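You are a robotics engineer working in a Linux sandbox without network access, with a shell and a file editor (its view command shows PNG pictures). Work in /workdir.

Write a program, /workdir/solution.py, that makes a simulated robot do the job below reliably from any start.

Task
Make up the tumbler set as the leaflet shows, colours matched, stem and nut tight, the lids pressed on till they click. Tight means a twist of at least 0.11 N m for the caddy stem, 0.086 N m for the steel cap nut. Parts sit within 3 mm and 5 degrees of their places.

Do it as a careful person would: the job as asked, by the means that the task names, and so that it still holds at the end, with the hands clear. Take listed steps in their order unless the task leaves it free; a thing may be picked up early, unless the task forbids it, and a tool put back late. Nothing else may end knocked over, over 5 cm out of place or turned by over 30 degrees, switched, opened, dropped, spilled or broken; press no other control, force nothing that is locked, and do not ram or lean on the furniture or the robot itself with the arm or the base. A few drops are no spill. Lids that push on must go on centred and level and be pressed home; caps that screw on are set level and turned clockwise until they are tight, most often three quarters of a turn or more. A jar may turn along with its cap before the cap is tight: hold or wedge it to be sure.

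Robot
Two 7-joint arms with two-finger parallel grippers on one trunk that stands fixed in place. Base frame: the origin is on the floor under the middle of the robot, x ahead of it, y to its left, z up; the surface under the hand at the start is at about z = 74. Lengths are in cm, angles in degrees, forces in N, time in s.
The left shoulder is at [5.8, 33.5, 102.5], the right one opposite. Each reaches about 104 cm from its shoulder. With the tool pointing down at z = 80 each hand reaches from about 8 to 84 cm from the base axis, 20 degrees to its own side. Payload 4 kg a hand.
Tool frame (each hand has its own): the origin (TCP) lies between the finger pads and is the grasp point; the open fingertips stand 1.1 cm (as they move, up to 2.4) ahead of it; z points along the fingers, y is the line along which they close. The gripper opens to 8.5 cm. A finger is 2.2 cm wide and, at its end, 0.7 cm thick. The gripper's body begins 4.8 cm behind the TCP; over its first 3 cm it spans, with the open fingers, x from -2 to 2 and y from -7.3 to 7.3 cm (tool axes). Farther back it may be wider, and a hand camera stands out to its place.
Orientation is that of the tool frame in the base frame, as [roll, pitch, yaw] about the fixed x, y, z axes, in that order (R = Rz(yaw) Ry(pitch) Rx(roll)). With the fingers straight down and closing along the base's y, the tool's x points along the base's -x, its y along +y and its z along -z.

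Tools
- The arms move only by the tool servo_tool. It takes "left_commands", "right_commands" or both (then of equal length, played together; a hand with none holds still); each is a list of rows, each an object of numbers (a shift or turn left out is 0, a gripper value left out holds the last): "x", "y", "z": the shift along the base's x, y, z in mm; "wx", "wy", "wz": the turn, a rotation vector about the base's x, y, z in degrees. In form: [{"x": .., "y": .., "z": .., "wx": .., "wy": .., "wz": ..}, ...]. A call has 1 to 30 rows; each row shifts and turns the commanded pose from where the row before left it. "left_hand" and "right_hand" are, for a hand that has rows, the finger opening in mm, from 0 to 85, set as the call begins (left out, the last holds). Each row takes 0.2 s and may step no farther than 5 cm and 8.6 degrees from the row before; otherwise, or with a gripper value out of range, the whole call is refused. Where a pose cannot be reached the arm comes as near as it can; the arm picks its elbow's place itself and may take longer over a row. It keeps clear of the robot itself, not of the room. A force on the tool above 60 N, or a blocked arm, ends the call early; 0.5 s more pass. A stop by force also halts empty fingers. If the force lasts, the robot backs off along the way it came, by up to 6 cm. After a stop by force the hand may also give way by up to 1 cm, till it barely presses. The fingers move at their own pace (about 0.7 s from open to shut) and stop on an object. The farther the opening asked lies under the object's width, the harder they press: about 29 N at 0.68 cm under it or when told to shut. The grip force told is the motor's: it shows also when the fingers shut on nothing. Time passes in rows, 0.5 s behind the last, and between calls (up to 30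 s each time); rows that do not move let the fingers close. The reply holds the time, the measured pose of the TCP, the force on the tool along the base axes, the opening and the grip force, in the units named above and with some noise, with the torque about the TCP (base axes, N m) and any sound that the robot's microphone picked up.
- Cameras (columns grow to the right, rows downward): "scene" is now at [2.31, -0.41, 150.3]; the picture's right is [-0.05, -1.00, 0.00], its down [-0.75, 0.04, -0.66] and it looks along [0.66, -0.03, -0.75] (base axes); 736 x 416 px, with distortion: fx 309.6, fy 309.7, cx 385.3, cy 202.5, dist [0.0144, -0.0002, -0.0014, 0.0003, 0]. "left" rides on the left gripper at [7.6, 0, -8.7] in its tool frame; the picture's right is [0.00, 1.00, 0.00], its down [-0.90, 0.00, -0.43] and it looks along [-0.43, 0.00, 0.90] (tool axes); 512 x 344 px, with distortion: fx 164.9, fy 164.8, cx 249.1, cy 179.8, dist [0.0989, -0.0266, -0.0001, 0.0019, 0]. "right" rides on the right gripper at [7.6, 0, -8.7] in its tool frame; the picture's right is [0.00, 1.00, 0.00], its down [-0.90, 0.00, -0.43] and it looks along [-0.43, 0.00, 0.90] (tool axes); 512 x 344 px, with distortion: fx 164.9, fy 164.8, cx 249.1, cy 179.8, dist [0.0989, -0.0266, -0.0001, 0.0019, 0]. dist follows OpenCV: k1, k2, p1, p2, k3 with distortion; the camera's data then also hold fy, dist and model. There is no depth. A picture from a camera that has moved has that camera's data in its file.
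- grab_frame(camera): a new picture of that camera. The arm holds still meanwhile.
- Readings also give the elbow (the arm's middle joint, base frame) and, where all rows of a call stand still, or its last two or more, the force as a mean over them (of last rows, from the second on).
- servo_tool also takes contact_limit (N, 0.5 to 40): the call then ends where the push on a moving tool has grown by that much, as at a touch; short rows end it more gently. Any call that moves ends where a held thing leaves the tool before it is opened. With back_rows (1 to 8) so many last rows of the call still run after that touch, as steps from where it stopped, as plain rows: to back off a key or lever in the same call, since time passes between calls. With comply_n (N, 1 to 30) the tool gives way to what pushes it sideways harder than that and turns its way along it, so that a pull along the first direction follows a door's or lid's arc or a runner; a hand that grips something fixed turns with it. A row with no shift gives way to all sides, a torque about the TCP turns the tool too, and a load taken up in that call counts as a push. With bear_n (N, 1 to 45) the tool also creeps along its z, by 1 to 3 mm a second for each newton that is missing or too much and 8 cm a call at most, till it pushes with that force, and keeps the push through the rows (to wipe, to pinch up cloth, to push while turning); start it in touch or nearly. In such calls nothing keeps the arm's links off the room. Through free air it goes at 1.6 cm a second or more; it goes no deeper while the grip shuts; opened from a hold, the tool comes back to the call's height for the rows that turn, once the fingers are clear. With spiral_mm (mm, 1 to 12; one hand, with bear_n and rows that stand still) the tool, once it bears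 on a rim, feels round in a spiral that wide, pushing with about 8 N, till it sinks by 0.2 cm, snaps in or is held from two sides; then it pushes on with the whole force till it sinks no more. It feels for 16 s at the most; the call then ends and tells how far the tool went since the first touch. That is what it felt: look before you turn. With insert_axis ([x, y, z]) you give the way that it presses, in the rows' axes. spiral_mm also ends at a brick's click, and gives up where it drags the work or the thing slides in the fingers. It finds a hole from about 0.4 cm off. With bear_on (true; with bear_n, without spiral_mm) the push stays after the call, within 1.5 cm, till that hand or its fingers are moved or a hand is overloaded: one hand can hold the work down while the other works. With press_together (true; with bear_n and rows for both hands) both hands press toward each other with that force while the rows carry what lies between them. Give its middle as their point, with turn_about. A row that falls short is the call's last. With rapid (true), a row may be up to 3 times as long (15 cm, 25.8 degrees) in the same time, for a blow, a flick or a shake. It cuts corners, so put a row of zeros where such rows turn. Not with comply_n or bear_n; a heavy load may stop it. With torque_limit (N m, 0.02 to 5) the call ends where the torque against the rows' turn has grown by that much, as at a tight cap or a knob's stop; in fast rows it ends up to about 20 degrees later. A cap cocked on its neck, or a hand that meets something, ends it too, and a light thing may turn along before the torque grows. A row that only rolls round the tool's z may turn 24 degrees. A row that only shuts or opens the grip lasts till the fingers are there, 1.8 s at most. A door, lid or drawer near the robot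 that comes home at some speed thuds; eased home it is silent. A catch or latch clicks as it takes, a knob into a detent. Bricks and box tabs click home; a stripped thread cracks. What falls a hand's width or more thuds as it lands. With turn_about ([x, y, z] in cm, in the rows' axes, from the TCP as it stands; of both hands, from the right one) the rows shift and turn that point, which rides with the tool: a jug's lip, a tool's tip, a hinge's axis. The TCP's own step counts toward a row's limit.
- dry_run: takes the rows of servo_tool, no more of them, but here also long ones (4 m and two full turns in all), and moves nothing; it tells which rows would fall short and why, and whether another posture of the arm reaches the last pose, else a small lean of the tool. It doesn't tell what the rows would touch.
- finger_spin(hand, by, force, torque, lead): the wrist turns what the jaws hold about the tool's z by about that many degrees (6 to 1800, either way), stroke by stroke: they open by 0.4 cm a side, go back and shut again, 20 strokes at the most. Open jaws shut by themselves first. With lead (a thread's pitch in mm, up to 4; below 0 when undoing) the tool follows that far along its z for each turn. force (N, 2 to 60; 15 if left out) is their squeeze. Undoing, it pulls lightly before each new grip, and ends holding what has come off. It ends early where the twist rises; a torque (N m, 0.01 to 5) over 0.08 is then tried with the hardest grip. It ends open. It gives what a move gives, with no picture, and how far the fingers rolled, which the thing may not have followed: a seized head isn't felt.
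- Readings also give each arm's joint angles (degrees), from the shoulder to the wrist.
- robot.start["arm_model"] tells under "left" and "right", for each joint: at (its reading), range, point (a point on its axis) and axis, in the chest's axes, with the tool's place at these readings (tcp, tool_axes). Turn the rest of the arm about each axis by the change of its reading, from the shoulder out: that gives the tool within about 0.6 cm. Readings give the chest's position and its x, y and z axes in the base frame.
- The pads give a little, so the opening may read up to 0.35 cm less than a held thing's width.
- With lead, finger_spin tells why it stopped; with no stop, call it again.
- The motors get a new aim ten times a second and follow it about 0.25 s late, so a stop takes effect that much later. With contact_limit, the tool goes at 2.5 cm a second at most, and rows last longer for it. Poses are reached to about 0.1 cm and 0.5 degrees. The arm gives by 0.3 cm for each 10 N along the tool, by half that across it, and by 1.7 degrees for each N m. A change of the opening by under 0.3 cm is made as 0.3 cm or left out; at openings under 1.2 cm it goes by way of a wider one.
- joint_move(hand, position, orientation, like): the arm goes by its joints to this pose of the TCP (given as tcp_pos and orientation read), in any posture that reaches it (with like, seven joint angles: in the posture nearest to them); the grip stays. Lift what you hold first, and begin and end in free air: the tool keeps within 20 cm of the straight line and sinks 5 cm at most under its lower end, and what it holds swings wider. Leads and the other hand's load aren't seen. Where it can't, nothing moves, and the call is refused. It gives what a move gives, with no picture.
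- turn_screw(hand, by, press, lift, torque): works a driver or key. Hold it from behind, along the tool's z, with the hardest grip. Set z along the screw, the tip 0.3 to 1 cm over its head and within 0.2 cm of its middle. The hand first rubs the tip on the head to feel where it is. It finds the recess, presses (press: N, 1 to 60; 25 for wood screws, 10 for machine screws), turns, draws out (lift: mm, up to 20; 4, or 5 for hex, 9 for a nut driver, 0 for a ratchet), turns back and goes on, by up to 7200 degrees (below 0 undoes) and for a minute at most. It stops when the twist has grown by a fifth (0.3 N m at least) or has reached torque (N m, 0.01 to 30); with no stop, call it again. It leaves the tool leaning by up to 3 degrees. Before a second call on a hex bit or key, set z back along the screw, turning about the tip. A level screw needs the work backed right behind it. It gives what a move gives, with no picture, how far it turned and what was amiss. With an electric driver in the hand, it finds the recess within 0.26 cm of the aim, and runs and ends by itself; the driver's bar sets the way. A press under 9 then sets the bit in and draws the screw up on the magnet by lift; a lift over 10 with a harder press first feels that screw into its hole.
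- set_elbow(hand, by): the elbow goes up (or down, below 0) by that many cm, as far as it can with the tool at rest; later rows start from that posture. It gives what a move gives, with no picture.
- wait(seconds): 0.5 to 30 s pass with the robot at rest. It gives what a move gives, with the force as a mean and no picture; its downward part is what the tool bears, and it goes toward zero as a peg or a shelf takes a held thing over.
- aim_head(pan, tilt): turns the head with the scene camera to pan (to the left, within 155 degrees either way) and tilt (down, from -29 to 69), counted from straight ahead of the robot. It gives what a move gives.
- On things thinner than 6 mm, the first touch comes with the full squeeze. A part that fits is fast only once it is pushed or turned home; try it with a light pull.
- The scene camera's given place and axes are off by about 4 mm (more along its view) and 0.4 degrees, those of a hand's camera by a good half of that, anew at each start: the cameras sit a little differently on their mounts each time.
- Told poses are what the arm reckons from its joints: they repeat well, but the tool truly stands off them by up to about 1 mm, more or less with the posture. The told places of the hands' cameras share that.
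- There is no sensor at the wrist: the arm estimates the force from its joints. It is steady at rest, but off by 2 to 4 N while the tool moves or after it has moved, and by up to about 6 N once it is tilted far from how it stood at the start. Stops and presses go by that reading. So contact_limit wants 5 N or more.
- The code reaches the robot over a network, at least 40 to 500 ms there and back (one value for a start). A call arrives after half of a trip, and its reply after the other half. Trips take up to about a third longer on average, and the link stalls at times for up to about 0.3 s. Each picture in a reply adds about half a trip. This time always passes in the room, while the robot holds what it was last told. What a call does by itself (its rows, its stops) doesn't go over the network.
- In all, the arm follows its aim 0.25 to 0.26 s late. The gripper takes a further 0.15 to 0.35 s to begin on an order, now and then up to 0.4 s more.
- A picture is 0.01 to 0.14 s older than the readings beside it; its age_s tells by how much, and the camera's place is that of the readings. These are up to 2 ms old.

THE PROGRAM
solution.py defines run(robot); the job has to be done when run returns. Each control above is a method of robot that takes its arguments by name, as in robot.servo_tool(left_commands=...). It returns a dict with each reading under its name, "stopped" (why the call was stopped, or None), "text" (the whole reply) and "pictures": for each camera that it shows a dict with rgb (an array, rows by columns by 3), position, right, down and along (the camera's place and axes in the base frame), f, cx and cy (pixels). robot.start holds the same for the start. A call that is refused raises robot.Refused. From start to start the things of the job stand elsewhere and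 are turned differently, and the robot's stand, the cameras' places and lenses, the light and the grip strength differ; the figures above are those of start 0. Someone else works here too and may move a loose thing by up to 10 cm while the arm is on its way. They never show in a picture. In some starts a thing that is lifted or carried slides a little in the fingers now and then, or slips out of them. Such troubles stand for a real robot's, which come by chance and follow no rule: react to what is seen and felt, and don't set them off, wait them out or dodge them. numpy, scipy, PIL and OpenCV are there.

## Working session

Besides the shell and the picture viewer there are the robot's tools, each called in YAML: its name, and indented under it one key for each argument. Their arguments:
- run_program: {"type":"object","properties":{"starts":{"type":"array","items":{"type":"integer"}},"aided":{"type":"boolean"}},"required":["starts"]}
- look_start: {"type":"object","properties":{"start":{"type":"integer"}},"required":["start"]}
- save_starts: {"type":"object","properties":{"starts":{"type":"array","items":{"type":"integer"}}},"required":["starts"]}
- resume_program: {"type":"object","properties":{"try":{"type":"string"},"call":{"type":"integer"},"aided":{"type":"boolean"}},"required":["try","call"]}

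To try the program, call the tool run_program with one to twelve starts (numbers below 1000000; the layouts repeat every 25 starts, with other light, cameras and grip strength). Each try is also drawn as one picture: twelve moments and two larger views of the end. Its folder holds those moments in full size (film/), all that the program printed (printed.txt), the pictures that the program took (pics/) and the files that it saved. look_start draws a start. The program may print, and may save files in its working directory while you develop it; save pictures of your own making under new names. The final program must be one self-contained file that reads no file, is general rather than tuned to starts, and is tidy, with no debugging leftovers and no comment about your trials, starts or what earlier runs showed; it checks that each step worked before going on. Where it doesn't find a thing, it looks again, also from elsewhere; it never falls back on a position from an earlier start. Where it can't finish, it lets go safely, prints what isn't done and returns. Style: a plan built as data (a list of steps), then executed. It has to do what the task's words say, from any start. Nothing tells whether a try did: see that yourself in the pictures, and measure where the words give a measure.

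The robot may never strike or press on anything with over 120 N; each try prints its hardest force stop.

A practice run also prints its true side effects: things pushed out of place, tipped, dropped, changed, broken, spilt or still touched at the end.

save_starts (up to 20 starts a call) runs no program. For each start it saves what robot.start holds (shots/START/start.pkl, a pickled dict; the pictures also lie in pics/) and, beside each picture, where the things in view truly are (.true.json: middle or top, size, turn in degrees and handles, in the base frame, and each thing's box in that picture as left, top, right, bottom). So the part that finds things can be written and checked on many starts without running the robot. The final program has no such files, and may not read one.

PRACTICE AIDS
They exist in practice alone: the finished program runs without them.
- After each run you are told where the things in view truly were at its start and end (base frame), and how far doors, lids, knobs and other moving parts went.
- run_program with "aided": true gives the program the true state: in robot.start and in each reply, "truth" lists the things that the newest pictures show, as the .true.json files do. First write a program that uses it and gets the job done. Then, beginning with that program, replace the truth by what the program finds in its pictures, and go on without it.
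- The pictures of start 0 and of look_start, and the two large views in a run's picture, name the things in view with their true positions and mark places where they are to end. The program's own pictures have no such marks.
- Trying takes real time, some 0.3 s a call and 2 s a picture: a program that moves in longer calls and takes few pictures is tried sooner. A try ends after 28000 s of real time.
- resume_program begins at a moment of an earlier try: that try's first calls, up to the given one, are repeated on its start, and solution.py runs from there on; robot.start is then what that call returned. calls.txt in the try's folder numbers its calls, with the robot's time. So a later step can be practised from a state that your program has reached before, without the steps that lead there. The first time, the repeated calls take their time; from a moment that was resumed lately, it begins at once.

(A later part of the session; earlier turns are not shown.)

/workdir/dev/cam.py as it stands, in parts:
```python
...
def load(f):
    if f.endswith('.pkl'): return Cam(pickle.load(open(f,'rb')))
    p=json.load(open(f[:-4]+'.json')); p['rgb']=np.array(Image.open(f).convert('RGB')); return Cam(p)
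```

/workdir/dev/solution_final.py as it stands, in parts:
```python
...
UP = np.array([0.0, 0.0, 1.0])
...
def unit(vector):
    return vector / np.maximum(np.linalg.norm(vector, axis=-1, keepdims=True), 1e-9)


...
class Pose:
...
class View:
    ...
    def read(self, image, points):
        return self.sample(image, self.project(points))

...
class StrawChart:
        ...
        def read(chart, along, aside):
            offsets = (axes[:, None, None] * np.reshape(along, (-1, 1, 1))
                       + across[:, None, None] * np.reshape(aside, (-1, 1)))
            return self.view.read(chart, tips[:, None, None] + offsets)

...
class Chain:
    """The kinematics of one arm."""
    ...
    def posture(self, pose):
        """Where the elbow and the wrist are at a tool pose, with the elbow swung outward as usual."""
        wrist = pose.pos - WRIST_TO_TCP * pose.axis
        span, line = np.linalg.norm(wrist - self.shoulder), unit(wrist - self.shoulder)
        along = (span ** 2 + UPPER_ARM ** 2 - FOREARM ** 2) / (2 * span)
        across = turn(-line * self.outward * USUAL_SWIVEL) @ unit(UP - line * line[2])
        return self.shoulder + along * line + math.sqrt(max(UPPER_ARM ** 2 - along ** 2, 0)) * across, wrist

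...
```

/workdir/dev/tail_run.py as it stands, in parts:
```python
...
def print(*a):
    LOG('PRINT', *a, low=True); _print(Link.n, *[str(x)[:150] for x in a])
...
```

run_program:
  starts: [61,62,63,64,65,66,67,68,69,70,71,72]

```text
start 61: the program ran to its end; ended at 425 s after 219 calls; force stops 0; side effects: none; picture: runs/060_start61/film.png
truly, at the start (base frame, cm): tumbler caddy middle [67.6, 0.0, 75.6], turned -90.0 degrees; teal silicone boot middle [62.6, 30.9, 75.9], turned -77.0 degrees; teal tumbler middle [69.5, 25.2, 79.3], turned -103.0 degrees; steel straw middle [74.0, -16.8, 81.7], turned -93.0 degrees; orange silicone boot middle [53.2, 37.7, 75.9], turned 56.0 degrees; orange tumbler middle [76.1, 25.5, 79.3], turned -90.0 degrees; steel straw middle [73.7, -22.0, 81.7], turned -93.0 degrees; green silicone boot middle [60.9, 22.5, 75.9], turned -90.0 degrees; green tumbler middle [64.6, 40.0, 79.3], turned 110.0 degrees; steel straw middle [73.5, -27.2, 81.7], turned -93.0 degrees; purple silicone boot middle [53.0, 23.2, 75.9], turned -13.0 degrees; purple tumbler middle [76.1, 32.3, 79.3], turned -78.0 degrees; steel straw middle [73.2, -32.4, 81.7], turned -93.0 degrees; round caddy grip middle [66.8, -32.2, 75.5], turned -175.0 degrees; teal tumbler lid middle [56.4, -30.8, 75.4], turned 170.0 degrees; orange tumbler lid middle [64.6, -16.6, 75.4], turned 87.0 degrees
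truly, at the end (base frame, cm): tumbler caddy middle [58.0, -2.1, 75.6], turned -88.0 degrees; teal silicone boot middle [62.6, 30.9, 75.9], turned -77.0 degrees; teal tumbler middle [69.5, 25.2, 79.3], turned -103.0 degrees; steel straw middle [74.0, -16.8, 81.7], turned -93.0 degrees; orange silicone boot middle [53.2, 37.7, 75.9], turned 56.0 degrees; orange tumbler middle [76.1, 25.5, 79.3], turned -90.0 degrees; steel straw middle [73.7, -22.0, 81.7], turned -93.0 degrees; green silicone boot middle [60.9, 22.5, 75.9], turned -90.0 degrees; green tumbler middle [64.6, 40.0, 79.3], turned 110.0 degrees; steel straw middle [73.5, -27.2, 81.7], turned -93.0 degrees; purple silicone boot middle [53.0, 23.2, 75.9], turned -13.0 degrees; purple tumbler middle [76.1, 32.3, 79.3], turned -78.0 degrees; steel straw middle [73.2, -32.4, 81.7], turned -93.0 degrees; round caddy grip middle [66.8, -32.2, 75.5], turned -175.0 degrees; teal tumbler lid middle [56.4, -30.8, 75.4], turned 170.0 degrees; orange tumbler lid middle [64.6, -16.6, 75.4], turned 87.0 degrees
find the kit and draw the caddy near: the caddy's rings are not where they were seen
find the kit and draw the caddy near: the left hand did not get through: it fell short
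find the kit and draw the caddy near: the left hand did not get through: it fell short
find the kit and draw the caddy near: the left hand did not get through: it fell short
find the kit and draw the caddy near: the left hand did not get through: it fell short
find the kit and draw the caddy near: the left hand did not get through: it fell short
Not done: find the kit and draw the caddy near; set the stem on its stud; screw the stem tight; slide the grip on; set the cap nut on; screw the cap nut tight; put the far left boot in; put the far right boot in; put the near right boot in; put the near left boot in; put the far left tumbler in; put the far right tumbler in; put the near right tumbler in; put the near left tumbler in; put the far left lid in; press the far left lid till it clicks; put the far right lid in; press the far right lid till it clicks; put the near right lid in; press the near right lid till it clicks; put the near left lid in; press the near left lid till it clicks; put the far left straw in; put the far right straw in; put the near right straw in; put the near left straw in; take the hands away

start 62: the program ran to its end; ended at 1543 s after 928 calls; force stops 0; side effects: none; picture: runs/060_start62/film.png
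truly, at the start (base frame, cm): tumbler caddy middle [65.8, -0.6, 75.6], turned -87.0 degrees; teal silicone boot middle [60.9, 33.5, 75.9], turned -90.0 degrees; teal tumbler middle [68.4, 25.5, 79.3], turned -90.0 degrees; steel straw middle [75.1, -18.0, 81.7], turned -90.0 degrees; orange silicone boot middle [53.4, 33.5, 75.9], turned -90.0 degrees; orange tumbler middle [76.1, 25.5, 79.3], turned -90.0 degrees; steel straw middle [75.1, -23.2, 81.7], turned -90.0 degrees; green silicone boot middle [60.9, 22.5, 75.9], turned -90.0 degrees; green tumbler middle [68.5, 35.0, 79.3], turned -179.0 degrees; steel straw middle [75.1, -28.4, 81.7], turned -90.0 degrees; purple silicone boot middle [53.4, 22.5, 75.9], turned -90.0 degrees; purple tumbler middle [76.1, 36.5, 79.3], turned -90.0 degrees; steel straw middle [75.1, -33.6, 81.7], turned -90.0 degrees; round caddy grip middle [69.3, -46.0, 74.9], turned -90.0 degrees; teal tumbler lid middle [57.0, -28.7, 75.4], turned -104.0 degrees; orange tumbler lid middle [63.3, -17.8, 75.4], turned -75.0 degrees
truly, at the end (base frame, cm): tumbler caddy middle [58.0, -0.5, 75.6], turned -88.0 degrees; teal silicone boot middle [53.4, 3.7, 76.5], turned -127.0 degrees; teal tumbler middle [53.3, 3.7, 80.3], turned -128.0 degrees; steel straw middle [62.2, 4.2, 83.2], turned -173.0 degrees; orange silicone boot middle [53.7, -5.1, 76.5], turned -78.0 degrees; orange tumbler middle [53.7, -5.1, 80.3], turned -103.0 degrees; steel straw middle [62.7, -4.7, 83.2], turned -59.0 degrees; green silicone boot middle [62.6, -4.7, 76.5], turned -82.0 degrees; green tumbler middle [62.7, -4.7, 80.3], turned 143.0 degrees; steel straw middle [53.6, -5.2, 83.2], turned -40.0 degrees; purple silicone boot middle [62.2, 4.1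, 76.5], turned -81.0 degrees; purple tumbler middle [62.2, 4.1, 80.3], turned 88.0 degrees; steel straw middle [53.3, 3.8, 83.2], turned -35.0 degrees; round caddy grip middle [57.9, -0.4, 92.0], turned -42.0 degrees; teal tumbler lid middle [53.3, 3.7, 85.3], turned -91.0 degrees; orange tumbler lid middle [53.7, -5.1, 85.3], turned -90.0 degrees
The tumbler set is made up.

start 63: the program ran to its end; ended at 1660 s after 887 calls; force stops 0; side effects: none; picture: runs/060_start63/film.png
truly, at the start (base frame, cm): tumbler caddy middle [67.6, 0.0, 75.6], turned -90.0 degrees; teal silicone boot middle [60.9, 33.5, 75.9], turned -90.0 degrees; teal tumbler middle [68.4, 25.5, 79.3], turned -90.0 degrees; steel straw middle [76.2, -16.8, 81.7], turned -96.0 degrees; orange silicone boot middle [52.4, 32.2, 75.9], turned -85.0 degrees; orange tumbler middle [76.1, 25.5, 79.3], turned -90.0 degrees; steel straw middle [75.7, -22.0, 81.7], turned -96.0 degrees; green silicone boot middle [60.9, 22.5, 75.9], turned -90.0 degrees; green tumbler middle [68.4, 36.5, 79.3], turned -90.0 degrees; steel straw middle [75.2, -27.2, 81.7], turned -96.0 degrees; purple silicone boot middle [53.4, 22.5, 75.9], turned -90.0 degrees; purple tumbler middle [74.9, 38.2, 79.3], turned -52.0 degrees; round caddy grip middle [60.6, -30.8, 75.5], turned -43.0 degrees; teal tumbler lid middle [69.3, -23.7, 75.4], turned 143.0 degrees; orange tumbler lid middle [68.8, -15.2, 75.4], turned 135.0 degrees; green tumbler lid middle [55.2, -16.3, 75.4], turned -96.0 degrees
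truly, at the end (base frame, cm): tumbler caddy middle [58.0, -0.1, 75.6], turned -90.0 degrees; teal silicone boot middle [53.6, 4.3, 76.5], turned -129.0 degrees; teal tumbler middle [53.6, 4.4, 80.3], turned -125.0 degrees; steel straw middle [62.4, 4.2, 83.2], turned 177.0 degrees; orange silicone boot middle [53.6, -4.4, 76.5], turned -50.0 degrees; orange tumbler middle [53.6, -4.4, 80.3], turned -117.0 degrees; steel straw middle [62.4, -4.7, 83.2], turned -60.0 degrees; green silicone boot middle [62.4, -4.6, 76.5], turned -68.0 degrees; green tumbler middle [62.4, -4.6, 80.3], turned -119.0 degrees; steel straw middle [53.5, -4.4, 83.2], turned -43.0 degrees; purple silicone boot middle [62.4, 4.2, 76.5], turned -28.0 degrees; purple tumbler middle [62.4, 4.2, 80.3], turned 135.0 degrees; steel straw middle [53.7, 4.4, 83.2], turned -47.0 degrees; round caddy grip middle [57.9, -0.2, 92.0], turned -24.0 degrees; teal tumbler lid middle [53.6, 4.4, 85.3], turned 180.0 degrees; orange tumbler lid middle [53.6, -4.4, 85.3], turned 166.0 degrees
The tumbler set is made up.

start 64: the program ran to its end; ended at 1491 s after 896 calls; force stops 0; side effects: none; picture: runs/060_start64/film.png
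truly, at the start (base frame, cm): tumbler caddy middle [67.6, -10.0, 75.6], turned -90.0 degrees; teal silicone boot middle [60.9, 23.5, 75.9], turned -90.0 degrees; teal tumbler middle [68.4, 15.5, 79.3], turned -90.0 degrees; steel straw middle [74.9, -28.6, 81.7], turned -94.0 degrees; orange silicone boot middle [53.1, 28.7, 75.9], turned -118.0 degrees; orange tumbler middle [83.5, 15.4, 78.7], turned 101.0 degrees; steel straw middle [74.6, -33.8, 81.7], turned -94.0 degrees; green silicone boot middle [60.9, 12.5, 75.9], turned -90.0 degrees; green tumbler middle [67.1, 26.3, 79.3], turned -79.0 degrees; steel straw middle [74.2, -38.9, 81.7], turned -94.0 degrees; purple silicone boot middle [53.9, 11.7, 75.9], turned 112.0 degrees; purple tumbler middle [76.1, 26.5, 79.3], turned -90.0 degrees; steel straw middle [73.9, -44.1, 81.7], turned -94.0 degrees; round caddy grip middle [67.0, -49.3, 75.5], turned 7.0 degrees; teal tumbler lid middle [64.2, -41.1, 75.4], turned -86.0 degrees; orange tumbler lid middle [61.8, -29.2, 75.4], turned -94.0 degrees
truly, at the end (base frame, cm): tumbler caddy middle [58.0, -9.9, 75.6], turned -90.0 degrees; teal silicone boot middle [53.6, -5.5, 76.5], turned -122.0 degrees; teal tumbler middle [53.7, -5.5, 80.3], turned -119.0 degrees; steel straw middle [62.3, -5.5, 83.2], turned -16.0 degrees; orange silicone boot middle [53.7, -14.3, 76.5], turned -107.0 degrees; orange tumbler middle [53.7, -14.3, 80.3], turned 105.0 degrees; steel straw middle [62.4, -14.2, 83.2], turned -35.0 degrees; green silicone boot middle [62.4, -14.3, 76.5], turned -69.0 degrees; green tumbler middle [62.5, -14.2, 80.3], turned -126.0 degrees; steel straw middle [53.6, -14.3, 83.2], turned -38.0 degrees; purple silicone boot middle [62.4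, -5.5, 76.5], turned 65.0 degrees; purple tumbler middle [62.4, -5.5, 80.3], turned -138.0 degrees; steel straw middle [53.7, -5.5, 83.2], turned -38.0 degrees; round caddy grip middle [58.0, -9.9, 92.0], turned 53.0 degrees; teal tumbler lid middle [53.7, -5.5, 85.3], turned -51.0 degrees; orange tumbler lid middle [53.7, -14.3, 85.3], turned -10.0 degrees
The tumbler set is made up.

start 65: the program ran to its end; ended at 2014 s after 1085 calls; force stops 0; side effects: none; picture: runs/060_start65/film.png
truly, at the start (base frame, cm): tumbler caddy middle [64.7, 2.2, 75.6], turned -88.0 degrees; teal silicone boot middle [60.9, 38.5, 75.9], turned -90.0 degrees; teal tumbler middle [69.9, 30.1, 79.3], turned -102.0 degrees; steel straw middle [75.1, -13.0, 81.7], turned -90.0 degrees; orange silicone boot middle [52.4, 34.6, 75.9], turned 177.0 degrees; orange tumbler middle [76.1, 30.5, 79.3], turned -90.0 degrees; steel straw middle [75.1, -18.2, 81.7], turned -90.0 degrees; green silicone boot middle [60.9, 27.5, 75.9], turned -90.0 degrees; green tumbler middle [68.7, 36.8, 79.3], turned -122.0 degrees; steel straw middle [75.1, -23.4, 81.7], turned -90.0 degrees; purple silicone boot middle [53.4, 27.5, 75.9], turned -90.0 degrees; purple tumbler middle [76.3, 44.9, 79.3], turned 125.0 degrees; steel straw middle [75.1, -28.6, 81.7], turned -90.0 degrees; round caddy grip middle [68.9, -27.6, 75.5], turned -63.0 degrees; teal tumbler lid middle [51.8, -40.3, 75.0], turned 142.0 degrees; orange tumbler lid middle [68.1, -13.1, 75.4], turned -48.0 degrees
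truly, at the end (base frame, cm): tumbler caddy middle [57.9, 2.3, 75.6], turned -88.0 degrees; teal silicone boot middle [53.4, 6.6, 76.5], turned -129.0 degrees; teal tumbler middle [53.4, 6.7, 80.3], turned -139.0 degrees; steel straw middle [62.2, 6.8, 83.2], turned -170.0 degrees; orange silicone boot middle [53.7, -2.2, 76.5], turned -142.0 degrees; orange tumbler middle [53.6, -2.1, 80.3], turned -139.0 degrees; steel straw middle [62.6, -2.0, 83.2], turned -61.0 degrees; green silicone boot middle [62.5, -2.0, 76.5], turned -75.0 degrees; green tumbler middle [62.5, -2.0, 80.3], turned -147.0 degrees; steel straw middle [53.7, -2.2, 83.2], turned -117.0 degrees; purple silicone boot middle [62.2, 6.8, 76.5], turned 0.0 degrees; purple tumbler middle [62.2, 6.8, 80.3], turned 58.0 degrees; steel straw middle [53.3, 6.7, 83.2], turned -40.0 degrees; round caddy grip middle [57.8, 2.2, 92.0], turned -43.0 degrees; teal tumbler lid middle [53.4, 6.7, 85.3], turned 164.0 degrees; orange tumbler lid middle [53.6, -2.1, 85.3], turned -39.0 degrees
put the far left tumbler in: the purple tumbler slipped out of the fingers
put the near right tumbler in: the orange tumbler slipped out of the fingers
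put the near right straw in: the straw slipped out of the fingers
The tumbler set is made up.

start 66: the program ran to its end; ended at 1729 s after 941 calls; force stops 0; side effects: none; picture: runs/060_start66/film.png
truly, at the start (base frame, cm): tumbler caddy middle [67.6, -5.0, 75.6], turned -90.0 degrees; teal silicone boot middle [61.6, 35.0, 75.9], turned -86.0 degrees; teal tumbler middle [68.4, 20.5, 79.3], turned -90.0 degrees; steel straw middle [76.5, -22.4, 81.7], turned -93.0 degrees; orange silicone boot middle [53.5, 34.7, 75.9], turned 78.0 degrees; orange tumbler middle [76.1, 20.5, 79.3], turned -90.0 degrees; steel straw middle [76.2, -27.6, 81.7], turned -93.0 degrees; green silicone boot middle [60.9, 17.5, 75.9], turned -90.0 degrees; green tumbler middle [54.4, 26.4, 79.3], turned -57.0 degrees; steel straw middle [75.9, -32.8, 81.7], turned -93.0 degrees; purple silicone boot middle [53.3, 13.1, 75.9], turned 49.0 degrees; purple tumbler middle [74.4, 30.1, 79.3], turned -104.0 degrees; steel straw middle [75.6, -38.0, 81.7], turned -93.0 degrees; round caddy grip middle [70.1, -50.8, 74.9], turned -180.0 degrees; teal tumbler lid middle [60.5, -35.9, 75.4], turned 174.0 degrees; orange tumbler lid middle [64.5, -22.8, 75.4], turned -162.0 degrees
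truly, at the end (base frame, cm): tumbler caddy middle [58.0, -5.0, 75.6], turned -90.0 degrees; teal silicone boot middle [53.7, -0.6, 76.5], turned -75.0 degrees; teal tumbler middle [53.7, -0.5, 80.3], turned -120.0 degrees; steel straw middle [62.6, -0.7, 83.2], turned -24.0 degrees; orange silicone boot middle [53.6, -9.4, 76.5], turned 102.0 degrees; orange tumbler middle [53.6, -9.3, 80.3], turned -117.0 degrees; steel straw middle [62.6, -9.4, 83.2], turned -50.0 degrees; green silicone boot middle [62.5, -9.4, 76.5], turned -72.0 degrees; green tumbler middle [62.5, -9.4, 80.3], turned -54.0 degrees; steel straw middle [53.6, -9.3, 83.2], turned -43.0 degrees; purple silicone boot middle [62.5, -0.7, 76.5], turned 53.0 degrees; purple tumbler middle [62.6, -0.7, 80.3], turned -147.0 degrees; steel straw middle [53.6, -0.5, 83.2], turned -43.0 degrees; round caddy grip middle [58.0, -5.0, 92.0], turned -165.0 degrees; teal tumbler lid middle [53.7, -0.5, 85.3], turned -162.0 degrees; orange tumbler lid middle [53.6, -9.3, 85.3], turned -35.0 degrees
The tumbler set is made up.

start 67: the program ran to its end; ended at 1874 s after 1048 calls; force stops 0; side effects: none; picture: runs/060_start67/film.png
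truly, at the start (base frame, cm): tumbler caddy middle [65.5, -8.5, 75.6], turned -85.0 degrees; teal silicone boot middle [60.9, 33.6, 75.9], turned 11.0 degrees; teal tumbler middle [68.4, 20.5, 79.3], turned -90.0 degrees; steel straw middle [75.1, -23.0, 81.7], turned -90.0 degrees; orange silicone boot middle [52.3, 30.2, 75.9], turned -5.0 degrees; orange tumbler middle [76.1, 20.5, 79.3], turned -90.0 degrees; steel straw middle [75.1, -28.2, 81.7], turned -90.0 degrees; green silicone boot middle [60.9, 17.5, 75.9], turned -90.0 degrees; green tumbler middle [68.6, 28.5, 79.3], turned 25.0 degrees; steel straw middle [75.1, -33.4, 81.7], turned -90.0 degrees; purple silicone boot middle [52.1, 16.2, 75.9], turned -90.0 degrees; purple tumbler middle [76.1, 31.5, 79.3], turned -90.0 degrees; steel straw middle [75.1, -38.6, 81.7], turned -90.0 degrees; round caddy grip middle [64.1, -26.1, 75.5], turned 173.0 degrees; teal tumbler lid middle [64.4, -51.0, 74.8], turned -9.0 degrees; orange tumbler lid middle [57.9, -22.6, 75.4], turned -172.0 degrees
truly, at the end (base frame, cm): tumbler caddy middle [58.0, -8.4, 75.6], turned -86.0 degrees; teal silicone boot middle [53.3, -4.3, 76.5], turned -23.0 degrees; teal tumbler middle [53.3, -4.2, 80.3], turned -122.0 degrees; steel straw middle [62.1, -3.5, 83.2], turned -125.0 degrees; orange silicone boot middle [54.0, -13.1, 76.5], turned 28.0 degrees; orange tumbler middle [54.0, -13.1, 80.3], turned -112.0 degrees; steel straw middle [62.8, -12.6, 83.2], turned -45.0 degrees; green silicone boot middle [62.8, -12.5, 76.5], turned -68.0 degrees; green tumbler middle [62.8, -12.5, 80.3], turned -60.0 degrees; steel straw middle [53.9, -13.0, 83.2], turned -39.0 degrees; purple silicone boot middle [62.1, -3.6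, 76.5], turned -22.0 degrees; purple tumbler middle [62.1, -3.6, 80.3], turned 103.0 degrees; steel straw middle [53.3, -4.2, 83.2], turned -46.0 degrees; round caddy grip middle [58.0, -8.5, 92.0], turned -179.0 degrees; teal tumbler lid middle [53.3, -4.2, 85.3], turned 45.0 degrees; orange tumbler lid middle [54.0, -13.1, 85.3], turned 179.0 degrees
find the kit and draw the caddy near: the caddy's rings are not where they were seen
find the kit and draw the caddy near: the caddy's rings are not where they were seen
put the far left lid in: the purple lid slipped out of the fingers
The tumbler set is made up.

start 68: the program ran to its end; ended at 1686 s after 948 calls; force stops 0; side effects: none; picture: runs/060_start68/film.png
truly, at the start (base frame, cm): tumbler caddy middle [66.6, -1.7, 75.6], turned -96.0 degrees; teal silicone boot middle [76.3, 36.3, 75.9], turned 120.0 degrees; teal tumbler middle [68.4, 25.5, 79.3], turned -90.0 degrees; steel straw middle [75.1, -18.0, 81.7], turned -90.0 degrees; orange silicone boot middle [53.4, 33.5, 75.9], turned -90.0 degrees; orange tumbler middle [76.1, 25.5, 79.3], turned -90.0 degrees; steel straw middle [75.1, -23.2, 81.7], turned -90.0 degrees; green silicone boot middle [60.9, 22.5, 75.9], turned -90.0 degrees; green tumbler middle [67.9, 38.9, 79.3], turned -177.0 degrees; steel straw middle [75.1, -28.4, 81.7], turned -90.0 degrees; purple silicone boot middle [62.0, 29.4, 75.9], turned 10.0 degrees; purple tumbler middle [54.3, 40.8, 79.3], turned -109.0 degrees; steel straw middle [75.1, -33.6, 81.7], turned -90.0 degrees; round caddy grip middle [69.9, -40.5, 75.5], turned 169.0 degrees; teal tumbler lid middle [68.5, -30.4, 75.4], turned -112.0 degrees; orange tumbler lid middle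 [60.2, -19.2, 75.4], turned 134.0 degrees
truly, at the end (base frame, cm): tumbler caddy middle [58.1, -0.7, 75.6], turned -98.0 degrees; teal silicone boot middle [54.4, 4.3, 76.5], turned 66.0 degrees; teal tumbler middle [54.3, 4.4, 80.3], turned -127.0 degrees; steel straw middle [63.1, 3.0, 83.2], turned -23.0 degrees; orange silicone boot middle [53.2, -4.4, 76.5], turned -135.0 degrees; orange tumbler middle [53.2, -4.4, 80.3], turned -120.0 degrees; steel straw middle [61.9, -5.5, 83.2], turned -49.0 degrees; green silicone boot middle [61.9, -5.6, 76.5], turned -91.0 degrees; green tumbler middle [62.0, -5.6, 80.3], turned 147.0 degrees; steel straw middle [53.2, -4.4, 83.2], turned -41.0 degrees; purple silicone boot middle [63.1, 3.1, 76.5], turned -11.0 degrees; purple tumbler middle [63.1, 3.1, 80.3], turned -130.0 degrees; steel straw middle [54.3, 4.4, 83.2], turned -42.0 degrees; round caddy grip middle [58.1, -0.7, 92.0], turned -143.0 degrees; teal tumbler lid middle [54.3, 4.4, 85.3], turned -92.0 degrees; orange tumbler lid middle [53.2, -4.4, 85.3], turned -167.0 degrees
find the kit and draw the caddy near: the caddy's rings are not where they were seen
The tumbler set is made up.

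start 69: the program ran to its end; ended at 2054 s after 1081 calls; force stops 0; side effects: none; picture: runs/060_start69/film.png
truly, at the start (base frame, cm): tumbler caddy middle [64.5, -0.2, 75.6], turned -90.0 degrees; teal silicone boot middle [76.2, 34.6, 75.9], turned 127.0 degrees; teal tumbler middle [68.4, 25.5, 79.3], turned -90.0 degrees; steel straw middle [75.1, -18.0, 81.7], turned -90.0 degrees; orange silicone boot middle [60.6, 40.0, 75.9], turned -83.0 degrees; orange tumbler middle [76.1, 25.5, 79.3], turned -90.0 degrees; steel straw middle [75.1, -23.2, 81.7], turned -90.0 degrees; green silicone boot middle [60.9, 22.5, 75.9], turned -90.0 degrees; green tumbler middle [61.9, 33.2, 79.3], turned 174.0 degrees; steel straw middle [75.1, -28.4, 81.7], turned -90.0 degrees; purple silicone boot middle [52.2, 19.3, 75.9], turned 138.0 degrees; purple tumbler middle [54.3, 29.5, 79.3], turned 100.0 degrees; steel straw middle [75.1, -33.6, 81.7], turned -90.0 degrees; round caddy grip middle [65.7, -46.0, 74.9], turned 17.0 degrees; teal tumbler lid middle [68.3, -33.4, 75.4], turned 21.0 degrees; orange tumbler lid middle [63.7, -17.8, 75.4], turned -119.0 degrees
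truly, at the end (base frame, cm): tumbler caddy middle [57.8, -0.3, 75.6], turned -90.0 degrees; teal silicone boot middle [53.4, 4.2, 76.5], turned 57.0 degrees; teal tumbler middle [53.5, 4.3, 80.3], turned -123.0 degrees; steel straw middle [62.3, 3.9, 83.2], turned -140.0 degrees; orange silicone boot middle [53.5, -4.6, 76.5], turned 82.0 degrees; orange tumbler middle [53.5, -4.6, 80.3], turned -126.0 degrees; steel straw middle [62.2, -4.8, 83.2], turned -60.0 degrees; green silicone boot middle [62.2, -4.7, 76.5], turned -76.0 degrees; green tumbler middle [62.2, -4.8, 80.3], turned 170.0 degrees; steel straw middle [53.5, -4.6, 83.2], turned -180.0 degrees; purple silicone boot middle [62.3, 4.0, 76.5], turned -114.0 degrees; purple tumbler middle [62.3, 4.0, 80.3], turned 88.0 degrees; steel straw middle [53.4, 4.3, 83.2], turned -40.0 degrees; round caddy grip middle [57.8, -0.2, 92.0], turned 62.0 degrees; teal tumbler lid middle [53.5, 4.3, 85.3], turned 41.0 degrees; orange tumbler lid middle [53.5, -4.6, 85.3], turned -120.0 degrees
set the stem on its stud: the stem slipped out of the fingers
put the far left boot in: the purple boot is not in its seat
put the near right straw in: the straw slipped out of the fingers
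The tumbler set is made up.

start 70: the program ran to its end; ended at 1701 s after 875 calls; force stops 0; side effects: none; picture: runs/060_start70/film.png
truly, at the start (base frame, cm): tumbler caddy middle [67.1, -6.6, 75.6], turned -90.0 degrees; teal silicone boot middle [60.9, 28.5, 75.9], turned -90.0 degrees; teal tumbler middle [68.4, 20.5, 79.3], turned -90.0 degrees; steel straw middle [73.9, -21.9, 81.7], turned -94.0 degrees; orange silicone boot middle [53.4, 28.5, 75.9], turned -90.0 degrees; orange tumbler middle [76.1, 20.5, 79.3], turned -90.0 degrees; steel straw middle [73.5, -27.1, 81.7], turned -94.0 degrees; green silicone boot middle [61.6, 19.9, 75.9], turned -66.0 degrees; green tumbler middle [69.8, 29.5, 79.3], turned -144.0 degrees; steel straw middle [73.2, -32.3, 81.7], turned -94.0 degrees; purple silicone boot middle [53.4, 17.5, 75.9], turned -90.0 degrees; purple tumbler middle [77.3, 34.6, 79.3], turned 60.0 degrees; steel straw middle [72.9, -37.5, 81.7], turned -94.0 degrees; round caddy grip middle [57.0, -37.1, 75.5], turned 14.0 degrees; teal tumbler lid middle [51.2, -27.1, 75.4], turned 174.0 degrees; orange tumbler lid middle [61.2, -21.0, 75.4], turned 43.0 degrees
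truly, at the end (base frame, cm): tumbler caddy middle [58.0, -6.6, 75.6], turned -90.0 degrees; teal silicone boot middle [53.6, -2.1, 76.5], turned -124.0 degrees; teal tumbler middle [53.6, -2.1, 80.3], turned -122.0 degrees; steel straw middle [62.5, -2.1, 83.2], turned -94.0 degrees; orange silicone boot middle [53.5, -10.9, 76.5], turned -75.0 degrees; orange tumbler middle [53.5, -10.9, 80.3], turned -104.0 degrees; steel straw middle [62.3, -11.0, 83.2], turned -43.0 degrees; green silicone boot middle [62.3, -11.0, 76.5], turned 33.0 degrees; green tumbler middle [62.3, -11.0, 80.3], turned 169.0 degrees; steel straw middle [53.5, -11.0, 83.2], turned -50.0 degrees; purple silicone boot middle [62.4, -2.1, 76.5], turned -78.0 degrees; purple tumbler middle [62.5, -2.1, 80.3], turned 12.0 degrees; steel straw middle [53.6, -2.1, 83.2], turned -36.0 degrees; round caddy grip middle [57.9, -6.5, 92.0], turned 29.0 degrees; teal tumbler lid middle [53.6, -2.1, 85.3], turned 174.0 degrees; orange tumbler lid middle [53.5, -10.9, 85.3], turned 35.0 degrees
The tumbler set is made up.

start 71: the program ran to its end; ended at 1761 s after 956 calls; force stops 0; side effects: none; picture: runs/060_start71/film.png
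truly, at the start (base frame, cm): tumbler caddy middle [67.6, 5.0, 75.6], turned -90.0 degrees; teal silicone boot middle [61.7, 40.7, 75.9], turned -162.0 degrees; teal tumbler middle [68.4, 30.5, 79.3], turned -90.0 degrees; steel straw middle [76.0, -11.9, 81.7], turned -95.0 degrees; orange silicone boot middle [52.1, 34.4, 75.9], turned 92.0 degrees; orange tumbler middle [76.1, 30.5, 79.3], turned -90.0 degrees; steel straw middle [75.5, -17.1, 81.7], turned -95.0 degrees; green silicone boot middle [60.9, 27.5, 75.9], turned -90.0 degrees; green tumbler middle [53.4, 45.1, 79.3], turned -24.0 degrees; steel straw middle [75.1, -22.3, 81.7], turned -95.0 degrees; purple silicone boot middle [53.3, 25.9, 75.9], turned 133.0 degrees; purple tumbler middle [74.9, 42.7, 79.3], turned -31.0 degrees; steel straw middle [74.6, -27.5, 81.7], turned -95.0 degrees; round caddy grip middle [64.5, -41.1, 74.9], turned -41.0 degrees; teal tumbler lid middle [65.0, -31.8, 75.4], turned 104.0 degrees; orange tumbler lid middle [62.9, -12.3, 75.4], turned -95.0 degrees
truly, at the end (base frame, cm): tumbler caddy middle [57.9, 5.2, 75.6], turned -91.0 degrees; teal silicone boot middle [53.6, 9.8, 76.5], turned 105.0 degrees; teal tumbler middle [53.6, 9.8, 80.3], turned -125.0 degrees; steel straw middle [62.5, 9.6, 83.2], turned -172.0 degrees; orange silicone boot middle [53.4, 0.9, 76.5], turned 136.0 degrees; orange tumbler middle [53.4, 0.9, 80.3], turned -124.0 degrees; steel straw middle [62.4, 0.8, 83.2], turned -62.0 degrees; green silicone boot middle [62.4, 0.8, 76.5], turned -77.0 degrees; green tumbler middle [62.4, 0.8, 80.3], turned -40.0 degrees; steel straw middle [53.4, 1.0, 83.2], turned -48.0 degrees; purple silicone boot middle [62.5, 9.6, 76.5], turned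 129.0 degrees; purple tumbler middle [62.5, 9.6, 80.3], turned -91.0 degrees; steel straw middle [53.6, 9.8, 83.2], turned -45.0 degrees; round caddy grip middle [57.9, 5.3, 92.0], turned -3.0 degrees; teal tumbler lid middle [53.6, 9.8, 85.3], turned 144.0 degrees; orange tumbler lid middle [53.4, 0.9, 85.3], turned 30.0 degrees
set the stem on its stud: the right hand does not get to its place
set the stem on its stud: the stem does not go in
The tumbler set is made up.

start 72: the program ran to its end; ended at 1501 s after 909 calls; force stops 0; side effects: none; picture: runs/060_start72/film.png
truly, at the start (base frame, cm): tumbler caddy middle [67.6, -10.0, 75.6], turned -90.0 degrees; teal silicone boot middle [60.9, 23.5, 75.9], turned -90.0 degrees; teal tumbler middle [68.4, 15.5, 79.3], turned -90.0 degrees; steel straw middle [74.3, -25.1, 81.7], turned -87.0 degrees; orange silicone boot middle [53.4, 23.5, 75.9], turned -90.0 degrees; orange tumbler middle [76.1, 15.5, 79.3], turned -90.0 degrees; steel straw middle [74.6, -30.3, 81.7], turned -87.0 degrees; green silicone boot middle [61.9, 15.8, 75.9], turned 159.0 degrees; green tumbler middle [68.3, 28.8, 79.3], turned 20.0 degrees; steel straw middle [74.8, -35.5, 81.7], turned -87.0 degrees; purple silicone boot middle [53.4, 12.5, 75.9], turned -90.0 degrees; purple tumbler middle [77.2, 29.4, 79.3], turned -172.0 degrees; steel straw middle [75.0, -40.7, 81.7], turned -87.0 degrees; round caddy grip middle [66.0, -45.1, 75.5], turned -7.0 degrees; teal tumbler lid middle [65.4, -37.1, 75.4], turned -155.0 degrees; orange tumbler lid middle [69.6, -24.2, 75.4], turned -156.0 degrees
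truly, at the end (base frame, cm): tumbler caddy middle [58.1, -10.0, 75.6], turned -90.0 degrees; teal silicone boot middle [53.7, -5.6, 76.5], turned -118.0 degrees; teal tumbler middle [53.7, -5.5, 80.3], turned -120.0 degrees; steel straw middle [62.5, -5.6, 83.2], turned -25.0 degrees; orange silicone boot middle [53.6, -14.4, 76.5], turned -92.0 degrees; orange tumbler middle [53.6, -14.4, 80.3], turned -101.0 degrees; steel straw middle [62.4, -14.3, 83.2], turned -43.0 degrees; green silicone boot middle [62.4, -14.4, 76.5], turned -136.0 degrees; green tumbler middle [62.4, -14.3, 80.3], turned 21.0 degrees; steel straw middle [53.6, -14.4, 83.2], turned -38.0 degrees; purple silicone boot middle [62.5, -5.6, 76.5], turned -66.0 degrees; purple tumbler middle [62.6, -5.6, 80.3], turned 144.0 degrees; steel straw middle [53.7, -5.5, 83.2], turned -44.0 degrees; round caddy grip middle [58.0, -10.1, 92.0], turned 21.0 degrees; teal tumbler lid middle [53.7, -5.5, 85.3], turned -118.0 degrees; orange tumbler lid middle [53.6, -14.4, 85.3], turned -130.0 degrees
put the far left tumbler in: the purple tumbler slipped out of the fingers
put the far right tumbler in: the green tumbler slipped out of the fingers
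The tumbler set is made up.
```

```bash
cd /workdir; md5sum solution.py dev/solution_final.py; awk '{printf "%s:%s:%s ", $1,$2,substr($4,1,3)}' runs/060_start61/calls.txt | cut -c1-1900; echo; ls runs/060_start61/pics | grep png | sort -n | head -40 | tr '\n' ' '; python - <<'E'
import pickle
s=pickle.load(open('/workdir/shots/11/start.pkl','rb'))
for k in s:
    if 'joint' in k or 'tcp' in k or 'elbow' in k or 'orient' in k: print(k,s[k])
print(s['arm_model']['left']['range'])
E
```

```text
e146b771626228e430bc55752736a26b  solution.py
e146b771626228e430bc55752736a26b  dev/solution_final.py
1:1.8:set 2:4.2:ser 3:6.4:set 4:9.4:ser 5:9.6:gra 6:15.5:ser 7:16.9:ser 8:17.1:gra 9:18.9:ser 10:20.5:ser 11:20.6:gra 12:23.2:ser 13:24.7:ser 14:24.8:gra 15:27.3:ser 16:28.7:ser 17:28.8:gra 18:34.6:ser 19:34.7:gra 20:40.7:ser 21:42.1:ser 22:42.3:gra 23:44.2:ser 24:45.6:ser 25:45.7:gra 26:48.4:ser 27:49.8:ser 28:49.9:gra 29:52.4:ser 30:53.8:ser 31:54.0:gra 32:58.9:ser 33:60.3:ser 34:60.5:gra 35:63.0:ser 36:66.4:ser 37:67.8:ser 38:67.9:gra 39:69.7:ser 40:70.9:ser 41:72.9:ser 42:76.9:ser 43:78.9:ser 44:80.9:ser 45:81.0:gra 46:82.5:set 47:87.2:ser 48:89.9:ser 49:91.8:ser 50:92.8:ser 51:93.8:ser 52:94.8:set 53:96.2:ser 54:96.6:gra 55:97.8:set 56:99.4:ser 57:101.2:set 58:102.6:ser 59:102.7:gra 60:104.6:ser 61:105.5:set 62:106.4:ser 63:107.3:set 64:108.2:ser 65:109.1:set 66:109.9:ser 67:110.8:ser 68:112.2:ser 69:114.6:set 70:125.6:ser 71:128.8:ser 72:130.0:ser 73:130.2:gra 74:135.9:ser 75:137.3:ser 76:137.5:gra 77:139.5:ser 78:141.1:set 79:142.7:ser 80:142.8:gra 81:145.5:ser 82:146.9:ser 83:147.1:gra 84:149.5:ser 85:151.0:ser 86:151.1:gra 87:156.1:ser 88:157.4:set 89:158.9:ser 90:159.0:gra 91:160.9:ser 92:164.1:ser 93:165.6:ser 94:165.7:gra 95:167.4:ser 96:168.7:ser 97:169.9:ser 98:173.3:ser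 99:175.2:ser 100:177.3:ser 101:177.4:gra 102:182.1:ser 103:184.7:ser 104:185.9:set 105:186.9:ser 106:188.1:set 107:189.1:ser 108:190.0:set 109:191.1:ser 110:192.0:set 111:193.0:ser 112:194.0:set 113:195.7:ser 114:196.9:ser 115:198.4:ser 116:200.4:set 117:213.0:ser 118:214.6:ser 119:214.7:gra 120:220.1:ser 121:221.6:ser 122:221.7:gra 123:223.7:ser 124:225.4:set 125:226.8:ser 126:226.9:gra 127:229.6:ser 128:231.0:ser 129:231.1:gra 130:233.6:ser 131:235.0:ser 132:235.1:gra 133:240.2:ser 134:241.6:set 135:243.1:ser 136:243.2:gra 137:247.3:ser 138:249.4:ser 139:250.7:ser 140:251.9:set 141:253.0:ser 142:253.9:set 143:257.2:ser 144:258.1:set 145:261.5:ser 146:262.5:set 147:265.1:ser 148:268.4:s

000_left.png 000_right.png 000_scene.png 006_scene.png 010_right.png 013_right.png 017_right.png 021_right.png 024_scene.png 028_right.png 031_right.png 035_right.png 039_right.png 043_right.png 048_right.png 057_right.png 068_left.png 074_left.png 091_scene.png 095_right.png 099_right.png 103_right.png 106_right.png 111_right.png 116_right.png 124_right.png 145_scene.png 148_right.png 153_right.png 156_right.png 159_right.png 164_right.png 184_scene.png 187_right.png 191_right.png 195_right.png 198_right.png 202_right.png 222_scene.png 225_right.png left_tcp_pos [40.31, 22.08, 109.32]
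left_orientation [-180.0, -0.1, 179.8]
left_joint angles [133.1, -25.5, 88.2, 92.4, 25.4, 88.6, 134.4]
left_elbow [18.8, 45.02, 140.69]
right_tcp_pos [43.96, -13.44, 106.03]
right_orientation [-180.0, 0.0, -180.0]
right_joint angles [1.7, 20.1, -36.5, 83.5, 12.0, 80.3, 141.5]
right_elbow [20.11, -33.28, 142.09]
[[-175.0, 175.0], [-126.0, 126.0], [-175.0, 175.0], [2.0, 145.0], [-175.0, 175.0], [-117.0, 117.0], [-175.0, 175.0]]
```

View /workdir/runs/060_start61/film.png

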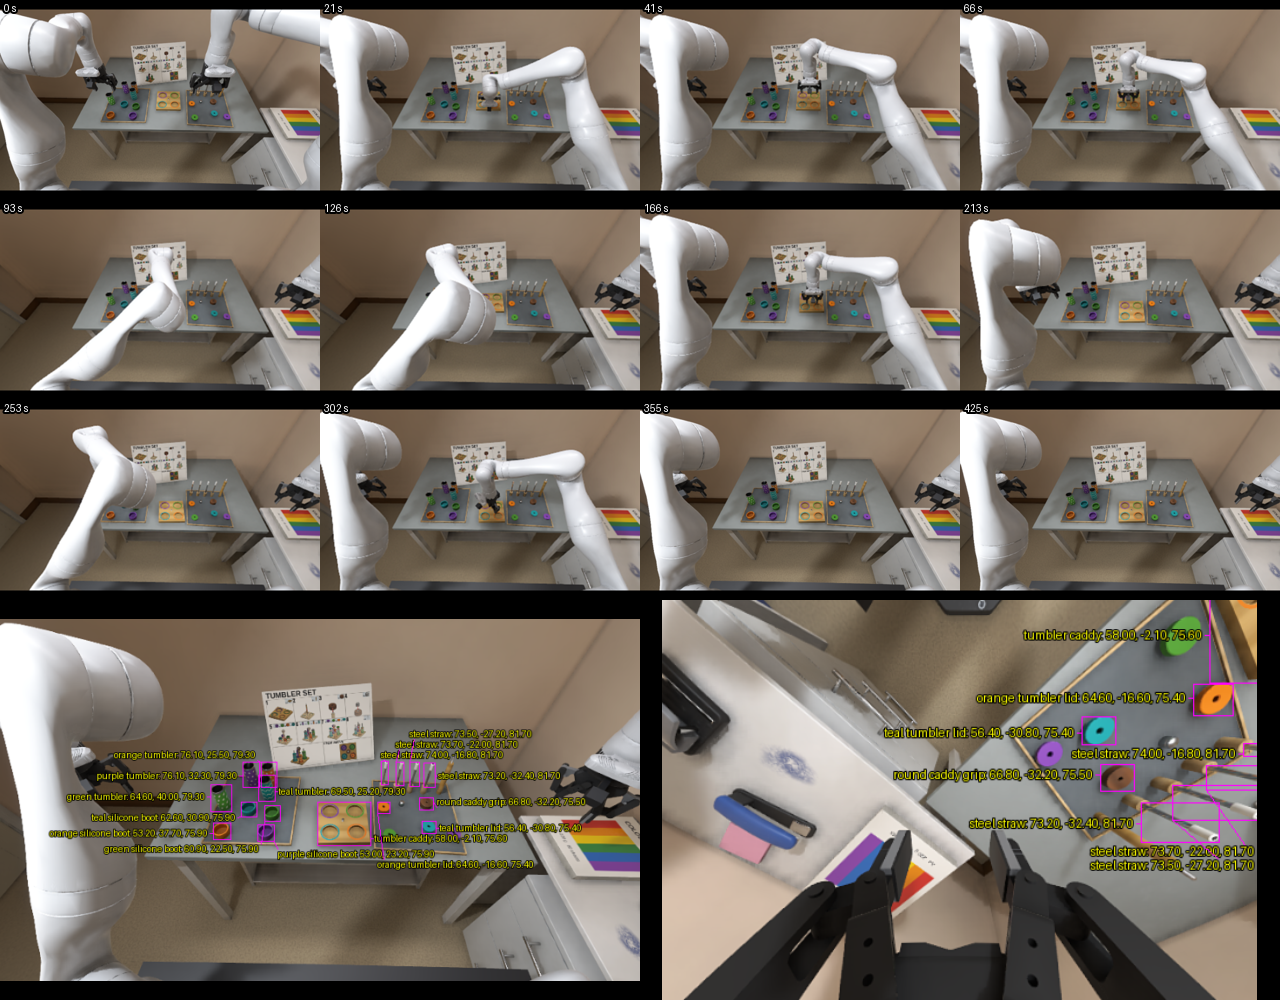

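save_starts:
  starts: [61,71]

```text
shots/61: start.pkl, pics/000_scene.true.json, pics/000_right.true.json, pics/000_left.true.json
shots/71: start.pkl, pics/000_scene.true.json, pics/000_right.true.json, pics/000_left.true.json
```

```bash
cd /workdir && grep -c joint_move runs/060_start61/calls.txt; cat > dev/t_postures.py <<'E'
exec(open('/workdir/dev/lib.py').read())
import os
rows=[]
for d in sorted(glob.glob('/workdir/shots/*'),key=lambda d:int(os.path.basename(d))):
    s=pickle.load(open(d+'/start.pkl','rb'))
    for side in ('left','right'):
        c=Chain(s,side); pose=Pose(np.array(s[side+'_tcp_pos']),Rotation.from_euler('xyz',s[side+'_orientation'],degrees=True).as_matrix())
        e=np.array(s[side+'_elbow']); u,w=c.posture(pose); line=unit(w-c.shoulder); up=unit(UP-line*line[2]); a=e-c.shoulder; a-=line*(a@line)
        sw=math.degrees(math.atan2(np.cross(up,a)@(-line*c.outward),up@a))
        rows.append((int(os.path.basename(d)),side,round(sw),s[side+'_joint angles'],s[side+'_tcp_pos']))
print(len(rows)//2,'starts')
for side in ('left','right'):
    r=[x for x in rows if x[1]==side]; print(side,np.percentile([x[2] for x in r],[0,2,10,50,90,100]),'flipped',sum(x[3][1]<0 or x[3][5]<0 for x in r))
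    for x in sorted(r,key=lambda x:x[2])[:12]: print('  ',x)
    J=np.array([x[3] for x in r if x[3][1]>0]); print(J.min(0),J.max(0))
E
OMP_NUM_THREADS=1 python dev/t_postures.py
```

```text
0
127 starts
left [-33.  -22.4   9.   20.   40.   65. ] flipped 6
   (1093, 'left', -33, [35.3, 33.3, 59.5, 84.0, -28.8, 79.0, -154.5], [53.83, 32.8, 100.17])
   (1025, 'left', -32, [38.0, 28.5, 64.3, 86.5, -25.8, 81.2, -152.6], [50.6, 34.83, 103.17])
   (61, 'left', -25, [30.7, 28.0, 48.9, 85.0, -21.3, 76.6, -160.3], [52.72, 33.1, 101.05])
   (1096, 'left', -20, [25.5, 26.4, 41.1, 83.6, -17.5, 76.5, -163.3], [52.96, 33.58, 101.54])
   (1048, 'left', 4, [4.0, 8.9, -18.0, 88.6, 2.8, 82.9, 157.9], [41.0, 20.77, 109.26])
   (3, 'left', 7, [4.3, 12.1, -22.5, 84.4, 4.6, 84.4, 153.2], [42.23, 18.24, 109.73])
   (13, 'left', 7, [2.2, 12.3, -25.0, 85.5, 5.2, 83.3, 152.7], [42.16, 18.31, 109.1])
   (1000, 'left', 8, [-9.0, 16.2, -22.6, 86.7, 6.3, 78.4, 165.9], [47.02, 27.26, 105.74])
   (1056, 'left', 8, [-2.7, 11.9, -29.2, 89.2, 5.9, 80.4, 153.1], [41.69, 19.34, 107.55])
   (1076, 'left', 8, [-4.5, 10.7, -30.0, 86.7, 5.3, 84.0, 154.4], [41.38, 20.04, 109.71])
   (1087, 'left', 8, [3.0, 14.2, -26.2, 87.5, 6.3, 79.9, 150.4], [42.62, 17.22, 106.92])
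   (1, 'left', 9, [-3.8, 19.7, -21.9, 85.0, 7.4, 76.6, 161.4], [48.73, 24.06, 104.05])
[ -40.4    8.9  -82.2   73.5  -28.8   69.3 -163.3] [ 38.   46.8  64.3  92.8  45.9  88.6 165.9]
right [11.   11.52 16.   27.   39.4  52.  ] flipped 0
   (24, 'right', 11, [12.8, 19.5, -24.2, 75.1, 7.8, 87.0, 143.8], [44.53, -11.47, 109.75])
   (1000, 'right', 11, [17.0, 23.7, -23.0, 80.2, 9.2, 78.0, 139.8], [45.22, -8.37, 103.72])
   (1071, 'right', 11, [16.9, 21.9, -22.8, 72.1, 8.3, 87.6, 141.4], [45.09, -8.98, 109.47])
   (71, 'right', 12, [15.6, 21.5, -23.7, 74.2, 8.4, 85.9, 141.6], [44.95, -9.48, 108.65])
   (1094, 'right', 13, [4.5, 18.1, -31.8, 79.0, 9.5, 85.4, 144.3], [43.87, -13.78, 109.26])
   (1098, 'right', 13, [5.6, 19.2, -31.7, 79.7, 10.1, 83.9, 142.9], [44.13, -13.02, 108.15])
   (4, 'right', 14, [8.0, 20.5, -30.8, 78.9, 10.4, 83.4, 141.6], [44.45, -11.7, 107.54])
   (18, 'right', 14, [5.4, 19.7, -32.5, 80.0, 10.6, 83.3, 142.2], [44.19, -12.73, 107.72])
   (1025, 'right', 14, [7.0, 19.7, -31.7, 76.1, 10.3, 86.8, 142.4], [44.35, -12.18, 109.72])
   (1046, 'right', 14, [3.9, 19.0, -34.0, 77.5, 10.5, 86.6, 142.9], [44.04, -13.27, 109.68])
   (1040, 'right', 15, [0.0, 18.7, -37.8, 79.5, 11.4, 85.6, 142.8], [43.73, -14.23, 109.22])
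   (11, 'right', 16, [1.7, 20.1, -36.5, 83.5, 12.0, 80.3, 141.5], [43.96, -13.44, 106.03])
[-44.1  16.2 -86.6  71.    7.8  73.1 134.8] [ 17.   39.4 -22.8  93.   39.3  90.6 151.6]
```

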